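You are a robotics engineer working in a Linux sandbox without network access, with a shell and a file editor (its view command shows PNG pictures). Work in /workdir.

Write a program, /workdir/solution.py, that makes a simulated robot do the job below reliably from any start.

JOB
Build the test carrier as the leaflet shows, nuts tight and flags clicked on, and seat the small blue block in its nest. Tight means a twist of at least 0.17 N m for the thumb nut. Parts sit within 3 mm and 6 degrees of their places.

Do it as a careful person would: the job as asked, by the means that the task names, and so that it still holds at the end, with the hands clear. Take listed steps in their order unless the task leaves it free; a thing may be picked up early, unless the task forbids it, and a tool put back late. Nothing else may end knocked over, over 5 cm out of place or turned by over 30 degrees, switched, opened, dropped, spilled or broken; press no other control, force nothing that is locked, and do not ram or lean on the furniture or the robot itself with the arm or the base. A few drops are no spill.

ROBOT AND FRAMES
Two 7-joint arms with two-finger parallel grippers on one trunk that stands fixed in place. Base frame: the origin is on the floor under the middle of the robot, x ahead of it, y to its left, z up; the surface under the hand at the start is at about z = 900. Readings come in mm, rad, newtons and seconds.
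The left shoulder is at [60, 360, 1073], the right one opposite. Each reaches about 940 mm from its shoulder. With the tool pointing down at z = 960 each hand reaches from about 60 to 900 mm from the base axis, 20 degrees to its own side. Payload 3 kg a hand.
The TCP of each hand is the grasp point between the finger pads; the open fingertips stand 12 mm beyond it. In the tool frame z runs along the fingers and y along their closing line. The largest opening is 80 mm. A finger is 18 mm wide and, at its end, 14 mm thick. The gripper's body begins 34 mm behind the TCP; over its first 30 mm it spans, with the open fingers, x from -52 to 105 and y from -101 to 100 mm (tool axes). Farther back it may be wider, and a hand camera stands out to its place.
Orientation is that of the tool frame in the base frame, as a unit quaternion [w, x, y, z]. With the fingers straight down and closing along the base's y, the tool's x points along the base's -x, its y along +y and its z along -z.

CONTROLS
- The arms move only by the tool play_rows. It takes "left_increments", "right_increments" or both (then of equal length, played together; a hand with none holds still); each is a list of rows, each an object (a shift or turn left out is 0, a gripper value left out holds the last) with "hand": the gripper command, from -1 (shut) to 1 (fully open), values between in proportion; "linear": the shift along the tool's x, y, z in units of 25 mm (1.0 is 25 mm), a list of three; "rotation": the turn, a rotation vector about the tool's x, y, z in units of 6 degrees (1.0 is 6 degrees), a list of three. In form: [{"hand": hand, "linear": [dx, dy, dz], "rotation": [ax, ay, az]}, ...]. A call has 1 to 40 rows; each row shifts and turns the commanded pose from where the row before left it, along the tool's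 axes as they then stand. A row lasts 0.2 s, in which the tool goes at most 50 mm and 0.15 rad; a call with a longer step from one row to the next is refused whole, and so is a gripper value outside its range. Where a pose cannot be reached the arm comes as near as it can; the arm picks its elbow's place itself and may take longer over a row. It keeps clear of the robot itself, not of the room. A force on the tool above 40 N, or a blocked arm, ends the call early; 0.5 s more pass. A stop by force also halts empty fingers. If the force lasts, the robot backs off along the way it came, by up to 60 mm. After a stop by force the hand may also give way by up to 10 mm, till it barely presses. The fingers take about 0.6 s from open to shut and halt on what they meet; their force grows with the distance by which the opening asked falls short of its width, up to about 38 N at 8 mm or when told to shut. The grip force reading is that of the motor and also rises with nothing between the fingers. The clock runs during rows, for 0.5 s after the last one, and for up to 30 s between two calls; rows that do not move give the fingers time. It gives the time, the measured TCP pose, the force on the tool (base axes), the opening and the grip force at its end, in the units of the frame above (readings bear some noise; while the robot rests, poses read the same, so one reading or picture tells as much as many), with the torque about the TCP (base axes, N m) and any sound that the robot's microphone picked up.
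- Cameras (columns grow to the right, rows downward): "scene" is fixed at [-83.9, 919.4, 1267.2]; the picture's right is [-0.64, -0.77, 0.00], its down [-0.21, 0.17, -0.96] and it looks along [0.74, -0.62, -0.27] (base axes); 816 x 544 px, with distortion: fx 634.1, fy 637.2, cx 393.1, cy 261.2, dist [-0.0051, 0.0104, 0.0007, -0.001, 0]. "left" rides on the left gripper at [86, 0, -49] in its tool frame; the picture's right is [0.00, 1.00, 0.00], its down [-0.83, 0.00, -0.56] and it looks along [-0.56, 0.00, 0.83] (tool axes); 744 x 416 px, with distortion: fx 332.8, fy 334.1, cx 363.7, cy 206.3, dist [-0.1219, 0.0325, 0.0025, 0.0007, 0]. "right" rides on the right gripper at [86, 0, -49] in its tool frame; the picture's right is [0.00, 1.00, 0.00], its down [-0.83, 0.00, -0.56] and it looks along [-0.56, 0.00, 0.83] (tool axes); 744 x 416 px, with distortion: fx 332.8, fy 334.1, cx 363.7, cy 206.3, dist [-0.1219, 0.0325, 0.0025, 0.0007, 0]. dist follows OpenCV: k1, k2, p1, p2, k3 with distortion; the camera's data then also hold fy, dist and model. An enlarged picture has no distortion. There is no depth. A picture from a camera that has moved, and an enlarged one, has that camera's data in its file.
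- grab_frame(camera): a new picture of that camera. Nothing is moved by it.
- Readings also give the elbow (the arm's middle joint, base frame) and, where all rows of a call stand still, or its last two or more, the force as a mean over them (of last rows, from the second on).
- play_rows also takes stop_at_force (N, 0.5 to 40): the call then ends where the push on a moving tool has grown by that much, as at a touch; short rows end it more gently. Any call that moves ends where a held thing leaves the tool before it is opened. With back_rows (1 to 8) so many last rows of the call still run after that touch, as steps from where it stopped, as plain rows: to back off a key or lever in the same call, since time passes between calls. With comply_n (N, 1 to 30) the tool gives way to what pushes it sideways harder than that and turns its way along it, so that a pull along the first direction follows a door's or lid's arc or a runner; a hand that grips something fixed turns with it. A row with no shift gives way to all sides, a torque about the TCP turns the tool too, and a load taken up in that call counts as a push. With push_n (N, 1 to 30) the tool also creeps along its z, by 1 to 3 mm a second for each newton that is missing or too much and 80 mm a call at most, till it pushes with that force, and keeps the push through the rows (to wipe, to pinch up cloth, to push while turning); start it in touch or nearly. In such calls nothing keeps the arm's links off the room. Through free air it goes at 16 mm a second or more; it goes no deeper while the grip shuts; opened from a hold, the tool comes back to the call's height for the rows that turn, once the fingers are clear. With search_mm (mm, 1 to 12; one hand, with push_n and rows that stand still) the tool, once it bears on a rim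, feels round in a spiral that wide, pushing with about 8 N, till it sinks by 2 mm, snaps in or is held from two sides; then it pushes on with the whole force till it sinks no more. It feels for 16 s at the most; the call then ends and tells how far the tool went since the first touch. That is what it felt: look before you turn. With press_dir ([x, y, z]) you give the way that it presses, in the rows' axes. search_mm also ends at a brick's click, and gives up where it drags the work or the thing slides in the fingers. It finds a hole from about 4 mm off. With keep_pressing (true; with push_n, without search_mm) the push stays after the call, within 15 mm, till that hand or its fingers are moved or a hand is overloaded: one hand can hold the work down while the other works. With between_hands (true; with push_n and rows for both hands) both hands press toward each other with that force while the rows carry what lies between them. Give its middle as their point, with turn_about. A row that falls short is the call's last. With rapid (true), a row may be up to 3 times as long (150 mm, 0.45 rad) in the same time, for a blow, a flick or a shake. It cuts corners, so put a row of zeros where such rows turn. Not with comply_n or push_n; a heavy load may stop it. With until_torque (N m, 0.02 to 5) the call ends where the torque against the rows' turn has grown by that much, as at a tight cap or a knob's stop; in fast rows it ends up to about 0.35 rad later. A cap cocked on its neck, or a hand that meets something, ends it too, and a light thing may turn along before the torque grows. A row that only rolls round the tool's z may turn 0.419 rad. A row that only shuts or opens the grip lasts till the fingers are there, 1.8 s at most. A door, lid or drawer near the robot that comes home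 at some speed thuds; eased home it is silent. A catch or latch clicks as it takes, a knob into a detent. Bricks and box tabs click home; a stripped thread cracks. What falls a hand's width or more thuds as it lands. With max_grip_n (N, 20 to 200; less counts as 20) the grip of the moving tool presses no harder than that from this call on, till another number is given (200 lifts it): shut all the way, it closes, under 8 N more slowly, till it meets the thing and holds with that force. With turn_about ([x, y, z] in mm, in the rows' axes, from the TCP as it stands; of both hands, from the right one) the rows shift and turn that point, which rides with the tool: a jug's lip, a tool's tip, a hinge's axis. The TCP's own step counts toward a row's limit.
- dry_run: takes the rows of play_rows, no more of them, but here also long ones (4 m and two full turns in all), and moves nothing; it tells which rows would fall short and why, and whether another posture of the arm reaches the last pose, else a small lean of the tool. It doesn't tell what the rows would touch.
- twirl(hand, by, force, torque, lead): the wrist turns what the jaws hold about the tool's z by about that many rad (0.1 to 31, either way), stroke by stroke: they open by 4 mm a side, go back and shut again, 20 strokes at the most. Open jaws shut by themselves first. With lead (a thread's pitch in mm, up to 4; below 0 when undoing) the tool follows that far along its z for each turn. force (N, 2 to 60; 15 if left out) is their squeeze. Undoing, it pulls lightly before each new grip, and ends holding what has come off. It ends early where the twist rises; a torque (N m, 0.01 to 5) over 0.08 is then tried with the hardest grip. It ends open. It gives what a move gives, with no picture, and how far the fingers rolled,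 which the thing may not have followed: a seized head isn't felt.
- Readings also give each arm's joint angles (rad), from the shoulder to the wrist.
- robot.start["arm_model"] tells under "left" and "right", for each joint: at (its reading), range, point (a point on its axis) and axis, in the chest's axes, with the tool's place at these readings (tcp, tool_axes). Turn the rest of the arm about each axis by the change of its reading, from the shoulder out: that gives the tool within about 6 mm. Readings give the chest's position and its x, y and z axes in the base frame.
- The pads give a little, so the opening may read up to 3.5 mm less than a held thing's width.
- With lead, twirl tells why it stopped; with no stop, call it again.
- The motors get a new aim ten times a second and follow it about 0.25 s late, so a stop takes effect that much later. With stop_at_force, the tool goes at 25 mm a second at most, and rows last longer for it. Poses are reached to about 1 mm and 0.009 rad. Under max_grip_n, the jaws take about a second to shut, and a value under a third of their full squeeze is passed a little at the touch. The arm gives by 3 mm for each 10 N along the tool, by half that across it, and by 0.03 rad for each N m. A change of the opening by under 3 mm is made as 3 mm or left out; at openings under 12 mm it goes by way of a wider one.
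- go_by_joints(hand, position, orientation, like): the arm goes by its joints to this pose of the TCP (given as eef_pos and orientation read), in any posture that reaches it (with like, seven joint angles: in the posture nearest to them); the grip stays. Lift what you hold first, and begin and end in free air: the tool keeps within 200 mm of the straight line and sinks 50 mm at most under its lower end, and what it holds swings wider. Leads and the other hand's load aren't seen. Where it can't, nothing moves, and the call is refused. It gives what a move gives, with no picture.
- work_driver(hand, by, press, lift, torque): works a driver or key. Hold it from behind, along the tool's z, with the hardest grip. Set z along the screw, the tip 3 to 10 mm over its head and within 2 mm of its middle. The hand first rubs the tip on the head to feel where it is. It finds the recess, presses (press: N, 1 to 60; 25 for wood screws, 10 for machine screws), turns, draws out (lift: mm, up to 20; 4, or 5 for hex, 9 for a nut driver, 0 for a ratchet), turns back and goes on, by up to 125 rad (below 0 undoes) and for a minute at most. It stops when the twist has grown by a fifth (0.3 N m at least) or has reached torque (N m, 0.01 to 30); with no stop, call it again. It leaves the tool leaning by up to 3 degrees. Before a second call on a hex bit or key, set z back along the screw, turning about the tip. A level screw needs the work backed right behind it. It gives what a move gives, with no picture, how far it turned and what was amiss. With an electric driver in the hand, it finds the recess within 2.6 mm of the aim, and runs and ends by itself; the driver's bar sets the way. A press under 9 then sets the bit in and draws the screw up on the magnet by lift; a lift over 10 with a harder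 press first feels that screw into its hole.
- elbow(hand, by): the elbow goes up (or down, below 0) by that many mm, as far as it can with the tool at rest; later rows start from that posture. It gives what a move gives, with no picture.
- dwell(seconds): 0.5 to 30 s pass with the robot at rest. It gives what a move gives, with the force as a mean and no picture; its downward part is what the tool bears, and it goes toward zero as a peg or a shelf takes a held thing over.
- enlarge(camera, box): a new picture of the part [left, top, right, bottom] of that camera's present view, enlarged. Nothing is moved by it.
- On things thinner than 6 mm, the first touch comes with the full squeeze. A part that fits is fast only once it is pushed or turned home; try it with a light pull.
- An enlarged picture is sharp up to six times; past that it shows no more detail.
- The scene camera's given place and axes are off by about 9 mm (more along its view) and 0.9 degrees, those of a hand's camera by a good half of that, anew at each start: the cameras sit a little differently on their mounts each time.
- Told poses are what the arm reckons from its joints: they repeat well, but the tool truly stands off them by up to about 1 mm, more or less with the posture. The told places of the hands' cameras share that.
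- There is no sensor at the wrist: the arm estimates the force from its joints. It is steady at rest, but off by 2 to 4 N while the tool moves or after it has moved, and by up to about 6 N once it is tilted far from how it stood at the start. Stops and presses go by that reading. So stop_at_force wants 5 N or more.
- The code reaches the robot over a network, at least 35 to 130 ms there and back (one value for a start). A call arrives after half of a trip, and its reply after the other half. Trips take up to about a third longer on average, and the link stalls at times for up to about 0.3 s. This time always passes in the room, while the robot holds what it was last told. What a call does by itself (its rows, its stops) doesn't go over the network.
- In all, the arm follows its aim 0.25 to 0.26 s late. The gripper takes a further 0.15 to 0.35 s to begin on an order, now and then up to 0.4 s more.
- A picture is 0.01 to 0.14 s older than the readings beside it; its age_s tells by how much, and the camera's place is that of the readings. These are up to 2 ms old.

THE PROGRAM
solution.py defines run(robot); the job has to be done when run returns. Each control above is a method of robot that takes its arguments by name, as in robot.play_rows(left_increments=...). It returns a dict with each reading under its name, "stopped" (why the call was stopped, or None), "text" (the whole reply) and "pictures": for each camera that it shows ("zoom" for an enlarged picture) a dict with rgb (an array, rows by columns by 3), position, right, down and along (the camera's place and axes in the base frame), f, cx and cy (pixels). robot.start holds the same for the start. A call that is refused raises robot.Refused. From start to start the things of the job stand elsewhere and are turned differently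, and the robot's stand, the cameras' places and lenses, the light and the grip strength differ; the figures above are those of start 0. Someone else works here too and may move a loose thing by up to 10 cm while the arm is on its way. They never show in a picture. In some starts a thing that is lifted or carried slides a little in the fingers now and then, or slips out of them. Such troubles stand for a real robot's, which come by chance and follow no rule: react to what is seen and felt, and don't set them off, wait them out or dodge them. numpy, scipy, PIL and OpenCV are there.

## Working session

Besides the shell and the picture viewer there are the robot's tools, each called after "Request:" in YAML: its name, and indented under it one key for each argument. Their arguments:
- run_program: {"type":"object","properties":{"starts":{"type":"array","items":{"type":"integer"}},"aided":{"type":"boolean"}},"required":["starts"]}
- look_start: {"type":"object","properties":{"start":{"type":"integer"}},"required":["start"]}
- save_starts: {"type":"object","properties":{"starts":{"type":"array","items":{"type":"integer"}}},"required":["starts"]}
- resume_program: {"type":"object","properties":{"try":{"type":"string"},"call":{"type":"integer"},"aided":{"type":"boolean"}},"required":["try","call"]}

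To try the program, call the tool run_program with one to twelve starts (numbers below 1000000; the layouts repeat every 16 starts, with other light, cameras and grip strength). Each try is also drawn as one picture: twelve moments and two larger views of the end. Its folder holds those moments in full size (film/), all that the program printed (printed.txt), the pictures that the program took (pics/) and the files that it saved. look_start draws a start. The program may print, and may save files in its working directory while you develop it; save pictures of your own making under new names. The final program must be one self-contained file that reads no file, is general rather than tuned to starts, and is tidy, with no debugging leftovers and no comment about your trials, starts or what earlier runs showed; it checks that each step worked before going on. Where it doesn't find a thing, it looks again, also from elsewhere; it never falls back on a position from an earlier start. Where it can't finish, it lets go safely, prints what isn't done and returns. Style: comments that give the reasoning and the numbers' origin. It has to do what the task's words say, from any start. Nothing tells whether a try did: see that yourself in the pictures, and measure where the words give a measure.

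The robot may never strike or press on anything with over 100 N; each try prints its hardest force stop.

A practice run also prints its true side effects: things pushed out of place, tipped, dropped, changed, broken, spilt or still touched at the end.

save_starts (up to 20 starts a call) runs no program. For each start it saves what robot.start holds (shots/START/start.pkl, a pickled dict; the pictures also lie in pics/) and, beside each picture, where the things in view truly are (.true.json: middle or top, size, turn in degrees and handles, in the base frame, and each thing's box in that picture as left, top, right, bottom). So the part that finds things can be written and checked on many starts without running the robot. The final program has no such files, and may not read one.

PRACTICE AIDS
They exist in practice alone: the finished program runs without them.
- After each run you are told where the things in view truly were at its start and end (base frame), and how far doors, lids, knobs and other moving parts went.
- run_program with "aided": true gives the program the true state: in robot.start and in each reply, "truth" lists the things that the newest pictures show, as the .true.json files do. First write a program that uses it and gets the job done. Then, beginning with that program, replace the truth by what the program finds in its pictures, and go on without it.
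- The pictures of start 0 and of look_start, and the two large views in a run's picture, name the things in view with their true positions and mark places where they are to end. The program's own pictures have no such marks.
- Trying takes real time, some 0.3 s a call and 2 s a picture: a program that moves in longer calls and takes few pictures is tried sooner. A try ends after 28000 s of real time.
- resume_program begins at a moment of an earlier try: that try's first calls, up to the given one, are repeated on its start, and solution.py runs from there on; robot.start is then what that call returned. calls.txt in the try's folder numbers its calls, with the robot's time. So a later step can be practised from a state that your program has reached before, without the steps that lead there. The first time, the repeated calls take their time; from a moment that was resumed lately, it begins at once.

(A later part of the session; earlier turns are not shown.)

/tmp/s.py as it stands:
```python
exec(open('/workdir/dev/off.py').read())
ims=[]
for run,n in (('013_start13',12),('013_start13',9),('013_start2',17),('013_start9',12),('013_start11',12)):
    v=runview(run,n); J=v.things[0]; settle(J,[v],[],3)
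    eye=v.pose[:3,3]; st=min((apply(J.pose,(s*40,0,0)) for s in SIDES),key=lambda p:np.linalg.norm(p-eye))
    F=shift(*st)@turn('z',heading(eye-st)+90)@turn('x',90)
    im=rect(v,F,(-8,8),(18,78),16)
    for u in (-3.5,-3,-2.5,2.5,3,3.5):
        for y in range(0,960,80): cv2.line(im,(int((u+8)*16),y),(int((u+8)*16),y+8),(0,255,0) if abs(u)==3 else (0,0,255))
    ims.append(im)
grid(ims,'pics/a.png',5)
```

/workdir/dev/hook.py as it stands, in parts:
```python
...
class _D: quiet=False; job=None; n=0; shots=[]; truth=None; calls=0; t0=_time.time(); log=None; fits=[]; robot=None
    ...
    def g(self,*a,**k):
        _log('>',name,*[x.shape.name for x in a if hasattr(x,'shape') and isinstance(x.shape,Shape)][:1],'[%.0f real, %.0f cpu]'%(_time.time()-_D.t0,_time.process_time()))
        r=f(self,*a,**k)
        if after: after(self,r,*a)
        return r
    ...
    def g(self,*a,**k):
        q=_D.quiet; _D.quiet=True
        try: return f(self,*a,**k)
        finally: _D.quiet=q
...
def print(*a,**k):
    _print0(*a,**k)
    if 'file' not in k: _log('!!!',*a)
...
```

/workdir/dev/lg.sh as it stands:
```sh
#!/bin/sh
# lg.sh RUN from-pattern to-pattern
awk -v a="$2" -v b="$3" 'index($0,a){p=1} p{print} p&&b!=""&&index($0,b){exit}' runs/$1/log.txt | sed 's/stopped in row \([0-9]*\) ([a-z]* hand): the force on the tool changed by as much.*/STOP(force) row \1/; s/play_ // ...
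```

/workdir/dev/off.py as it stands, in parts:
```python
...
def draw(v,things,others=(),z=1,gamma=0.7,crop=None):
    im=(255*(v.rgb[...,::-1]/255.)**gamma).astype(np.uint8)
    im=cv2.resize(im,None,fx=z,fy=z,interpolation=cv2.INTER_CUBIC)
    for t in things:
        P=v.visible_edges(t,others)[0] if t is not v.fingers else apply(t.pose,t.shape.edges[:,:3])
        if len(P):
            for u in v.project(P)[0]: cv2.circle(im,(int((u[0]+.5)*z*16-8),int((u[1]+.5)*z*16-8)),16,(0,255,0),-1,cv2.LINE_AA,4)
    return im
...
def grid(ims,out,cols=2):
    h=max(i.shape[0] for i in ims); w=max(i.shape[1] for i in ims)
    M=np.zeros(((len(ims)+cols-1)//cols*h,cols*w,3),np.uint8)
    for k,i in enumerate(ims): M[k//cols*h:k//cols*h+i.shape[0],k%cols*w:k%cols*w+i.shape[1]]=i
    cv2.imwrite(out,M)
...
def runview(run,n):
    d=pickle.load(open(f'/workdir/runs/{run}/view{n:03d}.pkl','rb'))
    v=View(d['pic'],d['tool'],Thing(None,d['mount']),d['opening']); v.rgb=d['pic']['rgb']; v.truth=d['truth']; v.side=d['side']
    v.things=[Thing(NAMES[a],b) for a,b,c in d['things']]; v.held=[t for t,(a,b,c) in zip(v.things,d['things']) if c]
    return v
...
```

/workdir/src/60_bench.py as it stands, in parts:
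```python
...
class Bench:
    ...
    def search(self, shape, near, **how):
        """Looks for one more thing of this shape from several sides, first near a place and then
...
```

```bash
cd /workdir; python - <<'E'
import glob,re,numpy as np
n=0; ms={}
for f in sorted(glob.glob('runs/0[12][0-9]_*/log.txt')):
    part=''; L=open(f).read().split('\n')
    for i,l in enumerate(L):
        m=re.match(r'> (pick|place|set_aside) ([a-z ]+) \[',l)
        if m: part=m.group(2); ph=m.group(1)
        m=re.search(r'hold v(\d+) ([\d.]+) moved \[(.*?)\] \[(.*?)\] ?(?:ERR \[(.*?)\] yaw (\S+) truetilt (\S+))?',l)
        if m:
            n+=1; mv=np.array(m.group(3).split(),float); e=np.array((m.group(5) or '0 0 0').split(),float); ms.setdefault(part,[]).append(float(m.group(2)))
            if np.abs(mv[:3]).max()>1.5 or np.abs(mv[3:]).max()>4 or np.abs(e).max()>2.2 or float(m.group(2))<0.7: print(f[5:-8],ph,part,'v'+m.group(1),m.group(2),'mv',mv.round(1),'err',e,m.group(7))
        if 'RAISED a part' in l: print(f[5:-8],ph,part,'SLIP',l[l.index('['):][:60],'| before',L[i-1][:70])
print(n); 
for k,v in ms.items(): print(k,len(v),np.percentile(v,[0,5,25,50]).round(2))
E
```

```text
018_start11 place bracket v15 0.97 mv [-0.2 -0.   0.2 -0.1  0.9  0.2] err [-0.5  0.5 -2.5] 1
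018_start13 pick puck v29 0.89 mv [-0.6  0.2  1.6 -0.  -0.2  0.3] err [-1.3 -0.7 -1.6] 0
018_start2 place bracket v19 0.89 mv [ 0.2  0.1 -0.3 -0.   1.1 -0.1] err [-0.1 -0.1  3.2] 3
019_start13 pick bracket v12 0.83 mv [-0.5  0.  -0.7 -0.   9.  -0. ] err [-2.8 -0.7 -6.2] 0
019_start13 place bracket v13 0.83 mv [-0.1  0.  -0.2  0.2  0.1 -0.1] err [-2.4 -1.9 -6.9] 9
019_start13 place bracket v14 0.83 mv [-0.   0.  -0.   0.1  0.  -0.1] err [-1.9 -1.2 -7.3] 9
019_start13 place bracket v15 0.83 mv [ 0.   0.   0.   0.2 -0.  -0.1] err [-1.6 -1.7 -6.4] 9
019_start13 place bracket v16 0.83 mv [-0.   0.  -0.  -0.1  0.   0. ] err [-1.6 -1.3 -6.6] 9
019_start13 place bracket v17 0.83 mv [ 0.   0.   0.   0.1 -0.  -0.1] err [-2.1 -1.3 -6.8] 9
019_start13 place bracket v18 0.83 mv [ 0.1  0.   0.1  0.3  0.  -0.2] err [-2.2 -2.1 -6.6] 9
019_start13 place bracket v19 0.86 mv [ 0.1  0.   0.2  0.  -0.  -0. ] err [-2.4 -1.3 -6.3] 9
019_start3 pick washer v41 0.96 mv [ 0.3 -0.   0.5 -0.3  3.6  0.2] err [ 0.1  3.1 -0.4] 1
019_start3 place washer v42 0.95 mv [ 0.1 -0.  -0.  -0.   0.7  0. ] err [ 0.1  3.3 -0.7] 4
021_start33 pick bracket v12 0.99 mv [ 0.5  0.1  1.6 -0.   0.4  0.3] err [ 0.3 -0.5 -1.2] 0
021_start34 place puck v31 0.84 mv [-1.2  0.   0.5  0.1 -0.9  0. ] err [ 0.   3.3 -0.2] 2
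021_start34 pick thumb nut SLIP [ 469.4 -240.8  967.2   -1.    -0.2    0.1] w 0.0 stopped in | before   #238 t494 r play_ n1 hand0 [ 469.6 -240.6  927.6   -1.    -0.1    0.
021_start37 pick bracket SLIP [637.9 179.  991.5 -86.2  -0.2  13.3] w 16.3 stopped in row  | before   #34 t81 r play_ n1 hand0 [636.8 206.9 923.9 -87.7  -0.1  13.2] F [-0
021_start39 pick bracket v21 1.00 mv [-0.4  0.   0.7 10.7 -0.1  1.8] err [-0.4  0.1 -1.1] 0
021_start39 pick puck v38 0.85 mv [-1.8 -0.1  1.4  0.6 -0.5  0.3] err [-0.3 -0.3 -1.3] 0
021_start42 place spacer v31 0.61 mv [-0.1  0.2  0.2 -0.3 19.6  0. ] err [-1.1  1.1  3.8] 11
021_start44 place spacer v25 1.00 mv [-0.2  0.   2.6 -0.1  0.8 -0. ] err [ 0.5  0.8 -0.4] 1
021_start44 pick puck v29 0.91 mv [ 1.6 -0.2  0.   1.8 -0.4 -2.4] err [0.3 0.1 0.1] 0
021_start47 pick spacer v24 0.82 mv [ 0.4  0.3  1.2  5.5  1.3 -7.3] err [-1.5 -1.8 -0.6] 2
021_start47 pick thumb nut v49 0.93 mv [ 0.1 -0.   1.6 -0.1  0.4  0. ] err [-0.2  1.2 -0.1] 0
022_start33 pick thumb nut v58 0.58 mv [-0.1 -0.2  0.3  0.3  0.7  0. ] err [ 0.3  0.2 10.3] 1
022_start33 place thumb nut v59 0.64 mv [ -0.6   0.   -1.2   0.9 -30.6   0.2] err [ 5.2 -0.9 12.6] 1
022_start33 place thumb nut SLIP [ 639.1    8.5 1027.2  -76.8   28.1    1.4] w 0.0 stopped in | before     hold v59 0.64 moved [ -0.6    0.02  -1.17   0.86 -30.61   0.21] [ 
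022_start34 pick puck v54 0.83 mv [-1.6  0.   2.4 -0.5  0.3 -0.2] err [ 0.2 -0.6  0. ] 0
022_start34 pick thumb nut v78 0.87 mv [ -1.2   0.1   0.6  -0.9 -14.6   0.7] err [ 1.  -0.1 -1.6] 73
022_start36 pick block v74 0.98 mv [-1.5 -0.   2.   0.2  0.5  0.1] err [ 1.3  0.8 -1.9] 0
022_start36 place block v75 0.96 mv [-0.3 -0.   0.2 -0.   0.1  0.1] err [ 2.9  0.1 -2.1] 0
022_start37 pick bracket v12 1.00 mv [-0.  -0.   0.7 12.8  0.5  1. ] err [-0.7  0.1 -0.3] 0
022_start38 pick block v83 0.90 mv [ 0.   0.1 -1.  -2.3 -1.1  0.9] err [ 2.5 -1.  -1.2] 0
022_start39 pick bracket v30 0.99 mv [-0.6  0.   0.4 12.1  0.4  0.1] err [-0.6  0.3 -0.1] 0
022_start39 pick washer v59 1.00 mv [ 0.3  0.   0.4 -9.1  0.7  0.3] err [ 0.4 -0.8 -0.4] 0
022_start39 pick block v102 0.90 mv [-0.3  0.  -0.  -0.9  0.2  0.1] err [ 1.4  2.7 -2.7] 0
022_start39 place block v103 0.95 mv [ 0.  -0.   0.  -0.5 -0.1  0.3] err [ 2.9 -0.6 -2.2] 1
022_start39 pick block v126 0.71 mv [ 0.5 -0.1  0.3  0.4  0.2 -0.1] err [ 5.1  0.1 -4.8] 20
022_start39 place block v127 0.74 mv [-0.7  0.1 -2.6 -0.2 -2.7  0.7] err [ 2.7 -0.3 -1.9] 14
022_start39 place block v128 0.85 mv [ -0.8   0.    0.6  -0.2 -21.5  -0.6] err [-0.3  0.1 -3.5] 24
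022_start57 pick thumb nut SLIP [ 393.6 -192.8  996.9 -136.     0.1    0.4] w 0.0 stopped in | before   #150 t354 l play_ n1 hand0 [ 393.7 -193.4  927.5 -136.     0.     0.
022_start57 pick block v175 0.82 mv [-1.   0.  -0.8 -0.8 -3.6  0.2] err [-0.   0.7 -2.7] 0
022_start59 place bracket v15 0.97 mv [0.1 0.  0.3 0.2 1.4 0.1] err [ 0.2  0.6 -2.3] 2
022_start59 pick spacer v19 0.98 mv [-0.   0.  -1.6  0.4  0.8  0. ] err [0.4 1.  0.7] 0
022_start59 place block v83 0.88 mv [ 0.2  0.  -0.2 -0.  -0.3  0.2] err [-0.5  2.3 -2.1] 1
022_start59 pick block v171 0.68 mv [-1.7 -0.5  0.1 -0.2 -7.7 -0. ] err [ 0.4  0.4 -1.8] 20
022_start62 pick spacer v32 0.82 mv [-0.1 -0.1  0.4  0.4  0.1 -0. ] err [-2.9 -1.8  2.2] 0
022_start62 place spacer v33 0.87 mv [-2.5  0.2  1.7 -0.  -0.3 -0. ] err [-1.  -0.2  0.6] 2
022_start62 place block v83 1.00 mv [ 0.2  0.   1.2 -0.6 -2.1 -0.4] err [ 0.1 -2.5 -2.2] 3
022_start63 place puck v30 0.86 mv [-0.2  0.  -0.  -0.2  5.1  0.2] err [ 0.  -1.   0.9] 4
022_start63 pick washer v36 0.88 mv [-0.5  0.  -0.8 -1.3  0.9  6.1] err [ 0.7 -0.6  0.2] 0
022_start63 place block v78 0.92 mv [-0.1  0.   0.  -0.2  0.1 -0.2] err [ 0.8  2.5 -0.2] 1
557
bracket 122 [0.72 0.83 0.9  0.96]
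spacer 109 [0.61 0.9  0.94 0.98]
puck 106 [0.79 0.81 0.84 0.87]
washer 86 [0.84 0.88 0.94 0.96]
thumb nut 66 [0.58 0.86 0.91 0.93]
flag 46 [0.91 0.92 0.97 1.  ]
block 22 [0.68 0.71 0.84 0.9 ]
```

```bash
cd /workdir; export OMP_NUM_THREADS=1 OPENBLAS_NUM_THREADS=1; cat > /tmp/a.py <<'E'
exec(open('/workdir/dev/off.py').read())
vs=[runview('022_start33',n) for n in (58,59,60,62)]
grid([draw(v,v.held) for v in vs],'/tmp/g.png')
E
python /tmp/a.py
```

```text
(no output)
```

View /tmp/g.png

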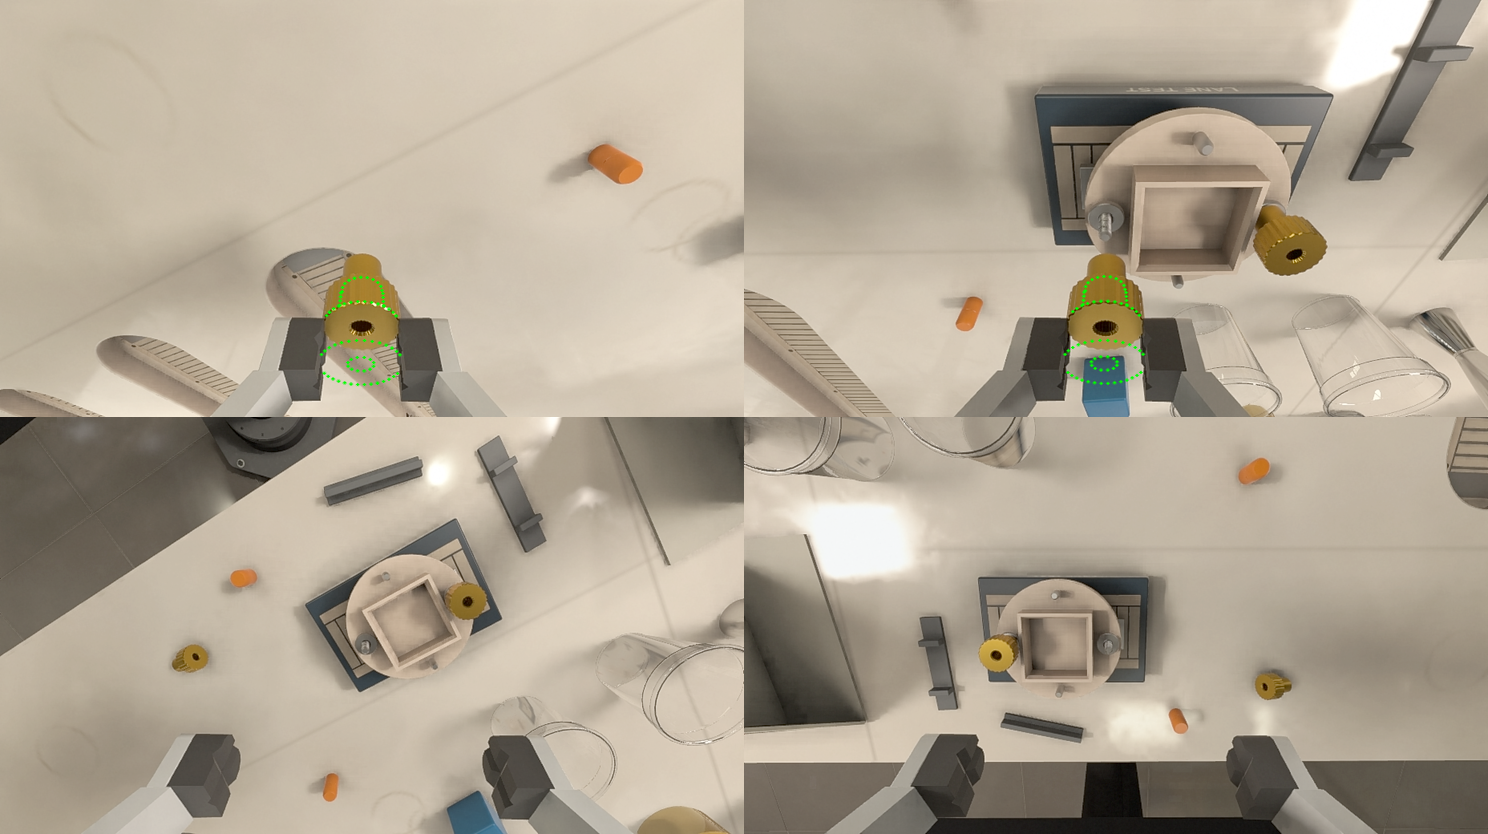

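```bash
cd /workdir; for s in 37 39 59; do echo == $s; W=220 dev/lg.sh 022_start$s "> pick block" "END" | grep -v "^ #.* n[0-9]\|^> search\|^> choose\|look " | cut -c1-200 | head -$([ $s = 39 ] && echo 50 || echo 16); done
```

```text
== 37
> pick block [1291 real, 53 cpu]
 grasp right yaw 90 bends [0 0 0 0 0 0 0] room 17.8 cost 5.7
 recheck v72 jig 1.2; cup 1.4; block MISSING; ERR [1.1 0.9 0.5] yaw 2.4 tt 0
!!! Setback: the block is not where it was.
> relocate block [1296 real, 53 cpu]
 recheck v73 jig 1.1; cup 0.9;
 fit v73 0.63 block [749. -36.1 898. 4. 0.8 -0.6] ERR [0.3 1.2 -1.5] yaw 0.0 tt 0;
 recheck v73 jig 0.0; cup 0.0; block 0.0; ERR [0.7 1.2 0.5] yaw -0.6 tt 0
 found block [749.7 -35.8 900. 3.4 -0. 0. ] truth [([749.0, -37.0, 922.0], 94.0, 0)]
> pick block [1311 real, 55 cpu]
 grasp right yaw 90 bends [0 0 0 0 0 0 0] room 18.0 cost 5.4
 recheck v76 jig 0.9; cup 1.1; block MISSING; ERR [0.7 1.2 0.5] yaw -0.6 tt 0
!!! Setback: the block is not where it was.
> relocate block [1316 real, 55 cpu]
 recheck v77 jig 1.3; cup 1.0;
 fit v77 0.61 block [750.3 -35.6 899. 3.9 -0.9 0.6] ERR [1. 1.1 -0.5] yaw -0.1 tt 0;
== 39
> pick block [1378 real, 46 cpu]
 grasp left yaw 180 bends [0 0 0 0 0 0 0] room 13.4 cost 0.1
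 recheck v95 jig 0.8; cup 1.2; block 1.2; ERR [-0.5 -0.1 0.5] yaw 0.4 tt 0
 fit v96 0.52 block [659.3 57. 900. 69.6 0. -0. ] ERR [-0.7 -0. 0.5] yaw 0.6 tt 0;
!!! Setback: the block has moved.
> relocate block [1389 real, 46 cpu]
 recheck v97 jig 0.5; cup 0.5;
 fit v97 0.80 block [661. 56. 897.5 69.5 0.4 -1.9] ERR [0.4 -0.6 -2. ] yaw 0.5 tt 0;
 recheck v97 jig 0.0; cup 0.0; block 0.0; ERR [0.4 -0.6 -2. ] yaw 0.5 tt 0
 found block [661. 56. 897.5 69.5 0.4 -1.9] truth [([660.0, 57.0, 922.0], -111.0, 0)]
> pick block [1407 real, 49 cpu]
 grasp left yaw 0 bends [0 0 0 0 0 0 0] room 8.7 cost 0.2
 recheck v100 jig 0.4; cup 1.5; block 0.4; ERR [0.3 -0.3 -2. ] yaw 0.4 tt 0
 fit v101 0.76 block [661.8 58.6 897.5 69.2 0.4 -1.9] ERR [1.1 2. -2. ] yaw 0.2 tt 0;
 hold v102 0.90 moved [-0.27 0.02 -0.02 -0.92 0.23 0.09] [661.6 58.3 1000.8 69.3 0.7 -0.8] ERR [1.4 2.7 -2.7] yaw 0.3 tt 0
> place block [1430 real, 49 cpu]
 fit v103 0.93 jig [610. 164.3 900. 170. 0. -0. ] ERR [0. 0.3 0.5] yaw 0.0 tt 0; bracket [609.6 164.3 923.7 169.4 0. -0. ] ERR [-0.4 0.3 0.2] yaw -0.6 tt 0; puck [609.5 164.2 944.6 -10.2 -0. 0. ] ERR 
 hold v103 0.95 moved [0.03 -0.02 0.03 -0.51 -0.12 0.29] [611. 164.7 1000.3 -10.4 -0. 0.8] ERR [2.9 -0.6 -2.2] yaw -0.4 tt 1
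> inspect block [1451 real, 50 cpu]
 fit v104 0.93 jig [609.9 164. 900.2 170.3 0. -0. ] ERR [-0.1 -0. 0.7] yaw 0.3 tt 0; bracket [609.6 163.9 923.9 169.8 0. -0. ] ERR [-0.4 -0.1 0.4] yaw -0.2 tt 0; puck [609.2 163.8 944.8 -9.9 -0. 0. ] 
 fit v104 0.52 block [609.3 163.9 952.8 -9.4 -0. -0.4] ERR [-4.7 1. -6.7] yaw -0.4 tt 20;
 fit v105 0.40 block [609. 164.3 954.2 -9.6 -0.5 0.1] ERR [-5.2 1.3 -5.3] yaw -0.6 tt 20;
> relocate block [1465 real, 50 cpu]
 recheck v108 jig 0.0; cup 1.0; bracket rest 0.2; washer rail 1.2; ERR [-0. 0.2 1.2] yaw 0.3 tt 0
 fit v108 0.54 block [614. 162.9 954.7 79.1 1. 4.8] ERR [1.9 -0.1 -4.9] yaw -1.9 tt 20;
 recheck v108 jig 0.0; cup 0.1; bracket rest 0.0; block MISSING; washer rail 0.0; ERR [-0. 0.3 1.2] yaw 0.3 tt 0 ERR [1.9 -0.1 -4.9] yaw -1.9 tt 20
 found block [614. 162.9 954.7 79.1 1. 4.8] truth [([614.0, 163.0, 982.0], 171.0, 20)]
!!! Setback: the block is not in its place.
> pick block [1477 real, 54 cpu]
 grasp left yaw 270 bends [0 0 0 0 0 0 0] room 14.0 cost 0.4
 recheck v111 jig 0.2; cup 1.2; bracket rest 0.5; block 1.4; washer rail MISSING; ERR [-0.1 0.1 1.2] yaw 0.1 tt 0 ERR [0.5 -0. -4.9] yaw -1.8 tt 20
 fit v112 0.46 block [611. 163.3 954.7 79. 1. 4.8] ERR [-1. 0.3 -4.9] yaw -2.0 tt 20;
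!!! Setback: the block has moved.
> relocate block [1489 real, 54 cpu]
 recheck v113 jig 0.5; cup 1.5; bracket rest 0.7; washer rail 0.6; ERR [-0.3 0.6 1.2] yaw 0.3 tt 0
 fit v113 0.51 block [616.9 164. 958.6 86.8 -0.4 2.4] ERR [3.9 0.8 -0.9] yaw 5.8 tt 20;
 recheck v113 jig 0.0; cup 0.0; cup 0.4; bracket rest 0.0; block MISSING; washer rail 0.0; ERR [4.5 0.3 -2.5] yaw 6.1 tt 20
 found block [618.5 163.3 957. 87.1 -0. 0. ] truth [([614.0, 163.0, 982.0], 171.0, 20)]
> pick block [1504 real, 59 cpu]
 grasp left yaw 90 bends [0 0 0 0 0 0 0] room 18.0 cost 0.3
 recheck v116 jig 0.1; cup MISSING; cup MISSING; bracket rest 0.3; block MISSING; washer rail 0.4; ERR [4.5 0.3 -2.5] yaw 6.1 tt 20
!!! Setback: the block is not where it was.
> relocate block [1510 real, 60 cpu]
 recheck v117 jig 0.3; cup 0.8; cup 0.8; bracket rest 0.3; washer rail 0.5;
 fit v117 0.55 block [616.4 164. 954.7 84.3 -1.6 2.3] ERR [3.2 0.2 -4.9] yaw 3.3 tt 20;
 recheck v117 jig 0.0; cup 0.0; cup 0.3; bracket rest 0.0; block MISSING; washer rail 0.0; ERR [3.2 0.2 -4.9] yaw 3.3 tt 20
 found block [616.4 164. 954.7 84.3 -1.6 2.3] truth [([614.0, 163.0, 982.0], 171.0, 20)]
> pick block [1525 real, 65 cpu]
 grasp left yaw 90 bends [0 0 0 0 0 0 0] room 12.8 cost 1.3
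 recheck v120 jig 0.3; cup MISSING; cup 0.3; bracket rest 0.3; block MISSING; washer rail 0.4; ERR [3.2 0.2 -4.9] yaw 3.3 tt 20
== 59
> pick block [1259 real, 37 cpu]
 grasp right yaw 90 bends [0 0 0 0 0 0 0] room 18.0 cost 0.0
 recheck v72 jig 0.8; block MISSING; washer rail 0.7; ERR [0.3 1.5 0.5] yaw 1.6 tt 0
!!! Setback: the block is not where it was.
> relocate block [1262 real, 37 cpu]
 recheck v73 jig 0.4; washer rail 0.3;
 fit v73 0.87 block [485.2 5.1 897.9 83.7 -1. 0.3] ERR [0.2 0.7 -1.6] yaw -0.3 tt 0;
 recheck v73 jig 0.0; block 0.0; washer rail 0.0; ERR [0.5 -0. 0.5] yaw -0.7 tt 0
 found block [485.5 4. 900. 83.3 -0. 0. ] truth [([485.0, 4.0, 922.0], -96.0, 0)]
> pick block [1273 real, 39 cpu]
 grasp right yaw 0 bends [0 0 0 0 0 0 0] room 18.0 cost 0.4
 recheck v76 jig 0.7; block MISSING; washer rail 1.5; ERR [0.5 -0. 0.5] yaw -0.7 tt 0
!!! Setback: the block is not where it was.
> relocate block [1277 real, 39 cpu]
 recheck v77 jig 0.9; washer rail 1.5;
 fit v77 0.83 block [485.4 4.2 897. 83.9 -0.1 -0.7] ERR [0.1 0.2 -2.5] yaw -0.1 tt 0;
```

```bash
cd /workdir; ls; wc -l src/*; cat build.sh; cat /tmp/ed.py; ls runs | tail -30
```

```text
__pycache__
build.sh
dev
lay.py
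pics
runs
shots
solution.py
src
start0
  144 src/10_base.py
  218 src/20_shapes.py
  293 src/30_vision.py
  222 src/40_arm.py
  299 src/50_plan.py
  248 src/60_bench.py
  410 src/70_job.py
 1834 total
#!/bin/sh
# build.sh [dev]: concatenates src into solution.py
cd /workdir; cat src/*.py > solution.py
[ "$1" = dev ] && cat dev/hook.py >> solution.py
python -m py_compile solution.py && wc -l solution.py
def sub(f,a,b,n=1):
    s=open(f).read(); assert s.count(a)>=1,(f,a); assert n!=1 or s.count(a)==1,(f,a,s.count(a)); open(f,'w').write(s.replace(a,b))
def span(f,a,b,new):
    s=open(f).read(); i=s.index(a); j=s.index(b,i) if b else len(s); open(f,'w').write(s[:i]+new+s[j:])
S,V,A,P,B,J=('/workdir/src/%s.py'%n for n in ('20_shapes','30_vision','40_arm','50_plan','60_bench','70_job'))
019_start13
019_start14
019_start2
019_start3
019_start9
020_start3
021_start32
021_start33
021_start34
021_start36
021_start37
021_start38
021_start39
021_start40
021_start42
021_start44
021_start46
021_start47
022_start33
022_start34
022_start36
022_start37
022_start38
022_start39
022_start56
022_start57
022_start59
022_start61
022_start62
022_start63
```

```bash
cd /workdir; cat src/10_base* src/20_shapes*
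```

```text
"""Builds the leaflet's test carrier on the belt jig and seats the blue block in its nest.

Every thing on the counter is known by its shape alone. The hand cameras survey the counter,
and the shapes are found and fitted in their pictures. For each part the program then plans a
grasp that keeps the hand clear, looks again from close by, lifts the part, measures how it sits
in the fingers and where it has to go, lowers it by feel and checks the result in a new picture.

Lengths are in mm and angles in degrees, unless noted. A pose is a 4 x 4 matrix.
"""
import contextlib
import functools
import itertools
from typing import NamedTuple

import cv2
import numpy as np
from scipy.ndimage import distance_transform_edt, gaussian_filter1d, maximum_filter
from scipy.spatial import KDTree
from scipy.spatial.transform import Rotation

COUNTER = 900.0   # height of the work surface


class Trouble(Exception):
    """A step has not worked; the text says what was seen or felt."""


class Slip(Trouble):
    """A part has left the fingers."""


# ------------------------------------------------------------------------------------ geometry

def shift(x=0.0, y=0.0, z=0.0):
    pose = np.eye(4)
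    pose[:3, 3] = x, y, z
    return pose


def turn(axis, angle):
    i, j = {'x': (1, 2), 'y': (2, 0), 'z': (0, 1)}[axis]
    pose = np.eye(4)
    pose[i, i] = pose[j, j] = np.cos(np.radians(angle))
    pose[j, i] = np.sin(np.radians(angle))
    pose[i, j] = -pose[j, i]
    return pose


def twist(step):
    """The pose of a small shift (first three entries) and rotation vector (last three, rad)."""
    pose = shift(*step[:3])
    pose[:3, :3] = Rotation.from_rotvec(step[3:]).as_matrix()
    return pose


def inverse(pose):
    back = np.eye(4)
    back[:3, :3] = pose[:3, :3].T
    back[:3, 3] = -pose[:3, 3] @ pose[:3, :3]
    return back


def apply(pose, points):
    return np.asarray(points, float) @ pose[:3, :3].T + pose[:3, 3]


def unit(vectors):
    return vectors / np.maximum(np.linalg.norm(vectors, axis=-1, keepdims=True), 1e-9)


def heading(vector):
    return np.degrees(np.arctan2(vector[1], vector[0]))


def wrap(angle, period=360):
    return (angle + period / 2) % period - period / 2


def raised(pose, height):
    return shift(z=height) @ pose


def apart(a, b):
    """Distance between two poses as seen from above."""
    return np.linalg.norm(a[:2, 3] - b[:2, 3])


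class Solid:
    """A box or a cylinder (about its z), given by the pose of its middle and its half sizes."""

    def __init__(self, pose, half, is_round=False):
        self.pose, self.half, self.is_round = pose, np.array(half, float), is_round
        self.back = inverse(pose)
        reach = np.abs(pose[:3, :3]) @ self.half[:, None]
        self.bounds = pose[:3, 3:] - reach, pose[:3, 3:] + reach

    def distance(self, points):
        """Distance of each point from the surface, negative inside."""
        local = np.abs(apply(self.back, points))
        if self.is_round:
            local = np.stack([np.hypot(local[:, 0], local[:, 1]), local[:, 2]], 1) - self.half[1:]
        else:
            local = local - self.half
        return np.linalg.norm(np.maximum(local, 0), axis=1) + np.minimum(local.max(1), 0)

    def lowest(self, pose):
        """Height of the lowest corner when the solid's owner is at this pose."""
        row = (pose @ self.pose)[2]
        return row[3] - np.abs(row[:3]) @ self.half

    def hides(self, points, eye, grow):
        """Which points the solid, grown by so much all round, hides from the eye."""
        start, half = apply(self.back, points), self.half + grow
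        ray = apply(self.back, eye) - start + 1e-9
        low, high = (-half - start) / ray, (half - start) / ray
        enter, leave = np.minimum(low, high).max(1), np.maximum(low, high).min(1)
        if self.is_round:
            square = (ray[:, :2] ** 2).sum(1)
            middle = -(ray[:, :2] * start[:, :2]).sum(1) / square
            chord = middle ** 2 - ((start[:, :2] ** 2).sum(1) - half[0] ** 2) / square
            chord = np.sqrt(np.maximum(chord, 0))
            enter, leave = np.maximum(enter, middle - chord), np.minimum(leave, middle + chord)
        return np.maximum(enter, 0) < np.minimum(leave, 1)

    def surface(self, step):
        """Points all over the surface, about a step apart."""
        ticks = [np.linspace(-h, h, int(np.ceil(2 * h / step)) + 1) for h in self.half]
        grid = np.stack(np.meshgrid(*ticks), -1).reshape(-1, 3)
        grid = grid[(np.abs(grid) >= self.half - 1e-6).any(1)]
        if self.is_round:
            grid[:, :2] = unit(grid[:, :2]) * np.abs(grid[:, :2]).max(1, keepdims=True)
        return apply(self.pose, grid)


def box(x, y, z, frame=np.eye(4)):
    """A box between the given pairs of limits."""
    limits = np.array([x, y, z], float)
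    return Solid(frame @ shift(*limits.mean(1)), np.ptp(limits, axis=1) / 2)


def cylinder(radius, z, x=0.0, y=0.0):
    return Solid(shift(x, y, np.mean(z)), (radius, radius, np.ptp(z) / 2), True)


# -------------------------------------------------------------------------------------- shapes
# Sizes were measured in close-up pictures of the parts. A shape's origin is the middle of its
# underside. An edge is a table with a row for each point: place, direction and kind.

STEP, DARK_LINE, FAR_SIDE = range(3)   # FAR_SIDE: a rounded rim, sharp only against what is behind


def line(start, end, count, kind=STEP):
    start, end = np.array(start, float), np.array(end, float)
    along = (np.arange(count)[:, None] + 0.5) / count
    return np.c_[start + along * (end - start), np.tile(unit(end - start), (count, 1)),
                 np.full(count, kind)]


def circle(radius, z, count, x=0.0, y=0.0, kind=STEP):
    angle = 2 * np.pi * (np.arange(count) + 0.5) / count
    cos, sin, one = np.cos(angle), np.sin(angle), np.ones(count)
    return np.c_[x + radius * cos, y + radius * sin, z * one, -sin, cos, 0 * one, kind * one]


def rectangle(half_x, half_y, z, step, x=0.0):
    corners = [(x + sx * half_x, sy * half_y, z) for sx, sy in ((1, 1), (-1, 1), (-1, -1), (1, -1))]
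    return np.vstack([line(a, b, max(3, round(np.linalg.norm(np.subtract(a, b)) / step)))
                      for a, b in zip(corners, corners[1:] + corners[:1])])


class Shape:
    """solids: what takes up room and hides things. edges: what shows in a picture.
    columns: upright cylinders (radius, z, x, y), whose outline depends on the eye.
    period: the turn about z that brings the shape back onto itself, 0 for a round one."""

    def __init__(self, name, solids, edges, columns=(), period=0, paint=None, clear=False, step=3):
        self.name, self.solids, self.edges = name, solids, np.vstack(edges)
        self.columns, self.period, self.paint, self.clear = columns, period, paint, clear
        self.points = np.vstack([s.surface(step) for s in solids])
        self.radius = np.linalg.norm(self.points[:, :2], axis=1).max()
        self.height = self.points[:, 2].max()

    def stances(self):
        """The ways in which the shape can rest on something level. Flat shapes, a plain tube
        and the cube look the same either way up."""
        poses = [np.eye(4)]
        if self.columns and not self.period:
            poses.append(shift(z=self.radius) @ turn('y', 90) @ shift(z=-self.height / 2))
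            if len(self.solids) > 1:
                poses.append(shift(z=self.height) @ turn('y', 180))
        return poses

    def hides(self, points, eye, grow):
        hidden = np.zeros(len(points), bool)
        for solid in () if self.clear else self.solids:
            hidden |= solid.hides(points, eye, grow)
        return hidden

    def seen_from(self, eye):
        """The edge points that an eye at this place (in the shape's frame) can see."""
        edges = [self.edges]
        for radius, z, x, y in self.columns:
            towards = eye[:2] - (x, y)
            spread = np.arccos(min(1.0, radius / np.linalg.norm(towards)))
            for angle in np.arctan2(towards[1], towards[0]) + np.array([spread, -spread]):
                foot = x + radius * np.cos(angle), y + radius * np.sin(angle)
                edges.append(line((*foot, z[0]), (*foot, z[1]), 7))
        edges = np.vstack(edges)
        facing = ((eye - edges[:, :3])[:, :2] * np.c_[edges[:, 4], -edges[:, 3]]).sum(1) > 0
        edges = edges[~(facing & (edges[:, 6] == FAR_SIDE))]
        # Edge points lie in the middle of their chamfers, a little inside the solids.
        ray = unit(eye - edges[:, :3])
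        return edges[~self.hides(edges[:, :3] + 1.5 * ray, eye, -0.6)]


SIDES = (1, -1)
STUD = 40.0        # the jig's studs and the puck's holes and pins lie this far off the middle
BELT = 23.0        # height of the pattern on the jig's belt
DECK = 24.0        # height of the belt's top, on which the carrier is built
STUD_TOP = 71.0
REST = 13.0        # bracket and washers wait on rests of this height

JIG = Shape(
    'jig',
    [box((-75, 75), (-50, 50), (0, DECK))] + [cylinder(3, (DECK, STUD_TOP), s * STUD) for s in SIDES],
    # The belt is a tan field of 13 slats between two side strips, with dark gaps.
    [line((x, -20, BELT), (x, 20, BELT), 5, DARK_LINE) for x in (np.arange(12) - 5.5) * 136 / 13]
    + [line((-62, s * 24.68, BELT), (62, s * 24.68, BELT), 14, DARK_LINE) for s in SIDES]
    + [rectangle(67.5, 34.36, BELT, 6)],
    period=180)

REST_BAR = Shape(   # a plate with two crossbars
    'bracket rest',
    [box((-50, 50), (-10, 10), (0, 3))] + [box((s * 23.3, s * 28.7), (-10, 10), (3, REST)) for s in SIDES],
    [rectangle(50, 10, 3, 6)] + [rectangle(2.7, 10, REST, 4, s * 26) for s in SIDES], period=180)

RAIL = Shape(   # a plate with a ridge
    'washer rail', [box((-42.5, 42.5), (-8, 8), (0, 3)), box((-42.5, 42.5), (-2.7, 2.7), (3, REST))],
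    [rectangle(42.5, 8, 3, 6), rectangle(42.5, 2.7, REST, 6)], period=180)

ON_RAIL = 27.0   # the washers wait this far from its middle, and are found together with it
LOADED_RAIL = Shape(
    'rail with the washers', RAIL.solids,
    [rectangle(42.5, 8, 3, 6)]
    + [circle(radius, REST + 2.8, count, s * ON_RAIL) for s in SIDES for radius, count in ((8.8, 24), (3.7, 10))],
    period=180)

BRACKET = Shape(
    'bracket', [box((-54, 54), (-14, 14), (0, 5))],
    [rectangle(53.8, 13.8, 4.8, 4)] + [circle(3.6, 5, 12, s * STUD) for s in SIDES]
    + [line((s * 53.8, -13, 0.2), (s * 53.8, 13, 0.2), 6) for s in SIDES], period=180)

SPACER = Shape(
    'spacer', [cylinder(9, (0, 16))],
    [circle(8.7, 15.7, 28), circle(8.7, 0.3, 28), circle(3.9, 15.7, 12)], [(9, (1, 15), 0, 0)],
    paint='black')

PUCK = Shape(
    'puck',
    [cylinder(50, (0, 8))] + [cylinder(3, (8, 20), 0, s * STUD) for s in SIDES]
    + [box((-27.3, 27.3), (24, 27.3), (8, 24), turn('z', a)) for a in (0, 90, 180, 270)],
    [circle(49.8, 7.8, 56), rectangle(27.3, 27.3, 24, 4), rectangle(24.8, 24.8, 24, 4)]
    + [circle(3.6, 8, 12, s * STUD) for s in SIDES],
    [(3, (9, 19), 0, s * STUD) for s in SIDES], period=180)

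WASHER = Shape('washer', [cylinder(9, (0, 3))], [circle(8.8, 2.8, 32), circle(8.8, 0.2, 32), circle(3.7, 2.8, 16)])

NUT = Shape(
    'thumb nut', [cylinder(7.5, (0, 14)), cylinder(12.3, (14, 27))],
    [circle(12, 26.8, 36), circle(12, 14.3, 36), circle(7.2, 0.3, 20), circle(3.8, 26.8, 12)],
    [(12.3, (15, 26), 0, 0), (7.5, (1, 13), 0, 0)], paint='brass')

FLAG = Shape(
    'flag', [cylinder(7.5, (0, 24.4)), cylinder(6.6, (24.4, 25.6))],
    [circle(6.7, 25.2, 28, kind=FAR_SIDE), circle(7.3, 0.2, 28), circle(3.3, 0, 16)], [(7.5, (1, 23), 0, 0)],
    paint='orange')

BLOCK = Shape(
    'block', [box((-22.5, 22.5), (-22.5, 22.5), (0, 45))],
    [rectangle(22.2, 22.2, 44.7, 4), rectangle(22.2, 22.2, 0.3, 6)]
    + [line((x, y, 2), (x, y, 43), 6) for x in (-22.2, 22.2) for y in (-22.2, 22.2)],
    period=90, paint='blue')

# The bar's things that stand higher than the hand's body does when it grasps a part.
CUP = Shape('cup', [cylinder(41, (0, 75))], [circle(40.5, 75, 60)], clear=True, step=4)
MEASURE = Shape('spirit measure', [cylinder(22, (0, 88))], [circle(21.5, 88, 40)])


def leaflet():
    """A board of 420 x 300 that leans back at 62 degrees on a flat foot and a prop, printed with a grid."""
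    face = shift(y=-94) @ turn('x', 62)
    marks = [line((-200, v, 0), (200, v, 0), 40, DARK_LINE) for v in (8.5, 97.2, 185.5)]
    marks += [line((u, 100, 0), (u, 272, 0), 14, DARK_LINE) for u in (-201, -100.5, 0, 100.5, 201)]
    marks += [line((s * 210, 10, 0), (s * 210, 295, 0), 30) for s in SIDES]
    marks = np.vstack(marks)
    marks[:, :3], marks[:, 3:6] = apply(face, marks[:, :3]), marks[:, 3:6] @ face[:3, :3].T
    solids = [box((-210, 210), (0, 300), (-4, 0), face), box((-128, 128), (0, 90), (0, 150))]
    foot = [line((s * 210, -94, 2), (s * 210, 96, 2), 40) for s in SIDES]
    return Shape('leaflet', solids, [marks] + foot, step=6)


LEAFLET = leaflet()


@functools.cache
def fingers(opening):
    """The fingers in the tool frame: a pad 18 wide and 14 thick, on a shank that flares outward."""
    solids, edges = [], []
    for s in SIDES:
        face = s * opening / 2
        solids += [box((-8.7, 8.7), (face, face + s * 14), (-5, 12)),
                   box((-10.5, 10.5), (face + s * 8, face + s * 21), (-15, -5)),
                   box((-10.5, 10.5), (face + s * 12, face + s * 27), (-34, -15))]
        # Three borders of the black pad: its rounded tip, its far corner and its seam with the shank.
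        # They run so that the pad is on their left as the camera sees them.
        for start, end in (((7.83, 1.5, 11 - s / 10), (7.83, 8, 11 - s / 10)), ((-8.5, 7, -4.94), (-8.5, 1, -4.94)),
                           ((8.45, 9.4, 9), (8.45, 9.4, -4))):
            edges.append(line(*[(x, face + s * y, z) for x, y, z in (start, end)[::s]], 12))
    return Shape('fingers', solids, edges)


class Thing:
    """A shape at a place: in the base frame, or in the frame of the thing that it sits on."""

    def __init__(self, shape, pose, on=None):
        self.shape, self.local, self.on = shape, pose, on

    @property
    def pose(self):
        return self.local if self.on is None else self.on.pose @ self.local

    def put(self, pose, on=None):
        self.local, self.on = pose if on is None else inverse(on.pose) @ pose, on

    def carriers(self):
        """The thing itself and all that it moves with."""
        return [self] + (self.on.carriers() if self.on else [])

    def points(self):
        return apply(self.pose, self.shape.points)

    def is_upright(self):
        return self.pose[2, 2] > 0.97   # within 14 degrees

    def depths(self, other):
        """How deep each point of the thing's surface lies in another thing."""
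        if apart(self.pose, other.pose) > self.shape.radius + other.shape.radius + self.shape.height:
            return np.array([-np.inf])
        points = apply(inverse(other.pose), self.points())
        return -np.min([solid.distance(points) for solid in other.shape.solids], 0)

    def overlaps(self, other):
        """Whether a good part of the thing would be inside the other one, or is that one again."""
        if self.shape is other.shape and np.linalg.norm(self.points().mean(0) - other.points().mean(0)) < 8:
            return True
        return np.mean(self.depths(other) > 1.5) > 0.05

    def is_borne(self, things):
        """Whether the thing rests on the counter or on one of these things."""
        lowered = Thing(self.shape, raised(self.pose, -2.5))
        return lowered.points()[:, 2].min() < COUNTER or any(lowered.depths(thing).max() > 0 for thing in things)
```

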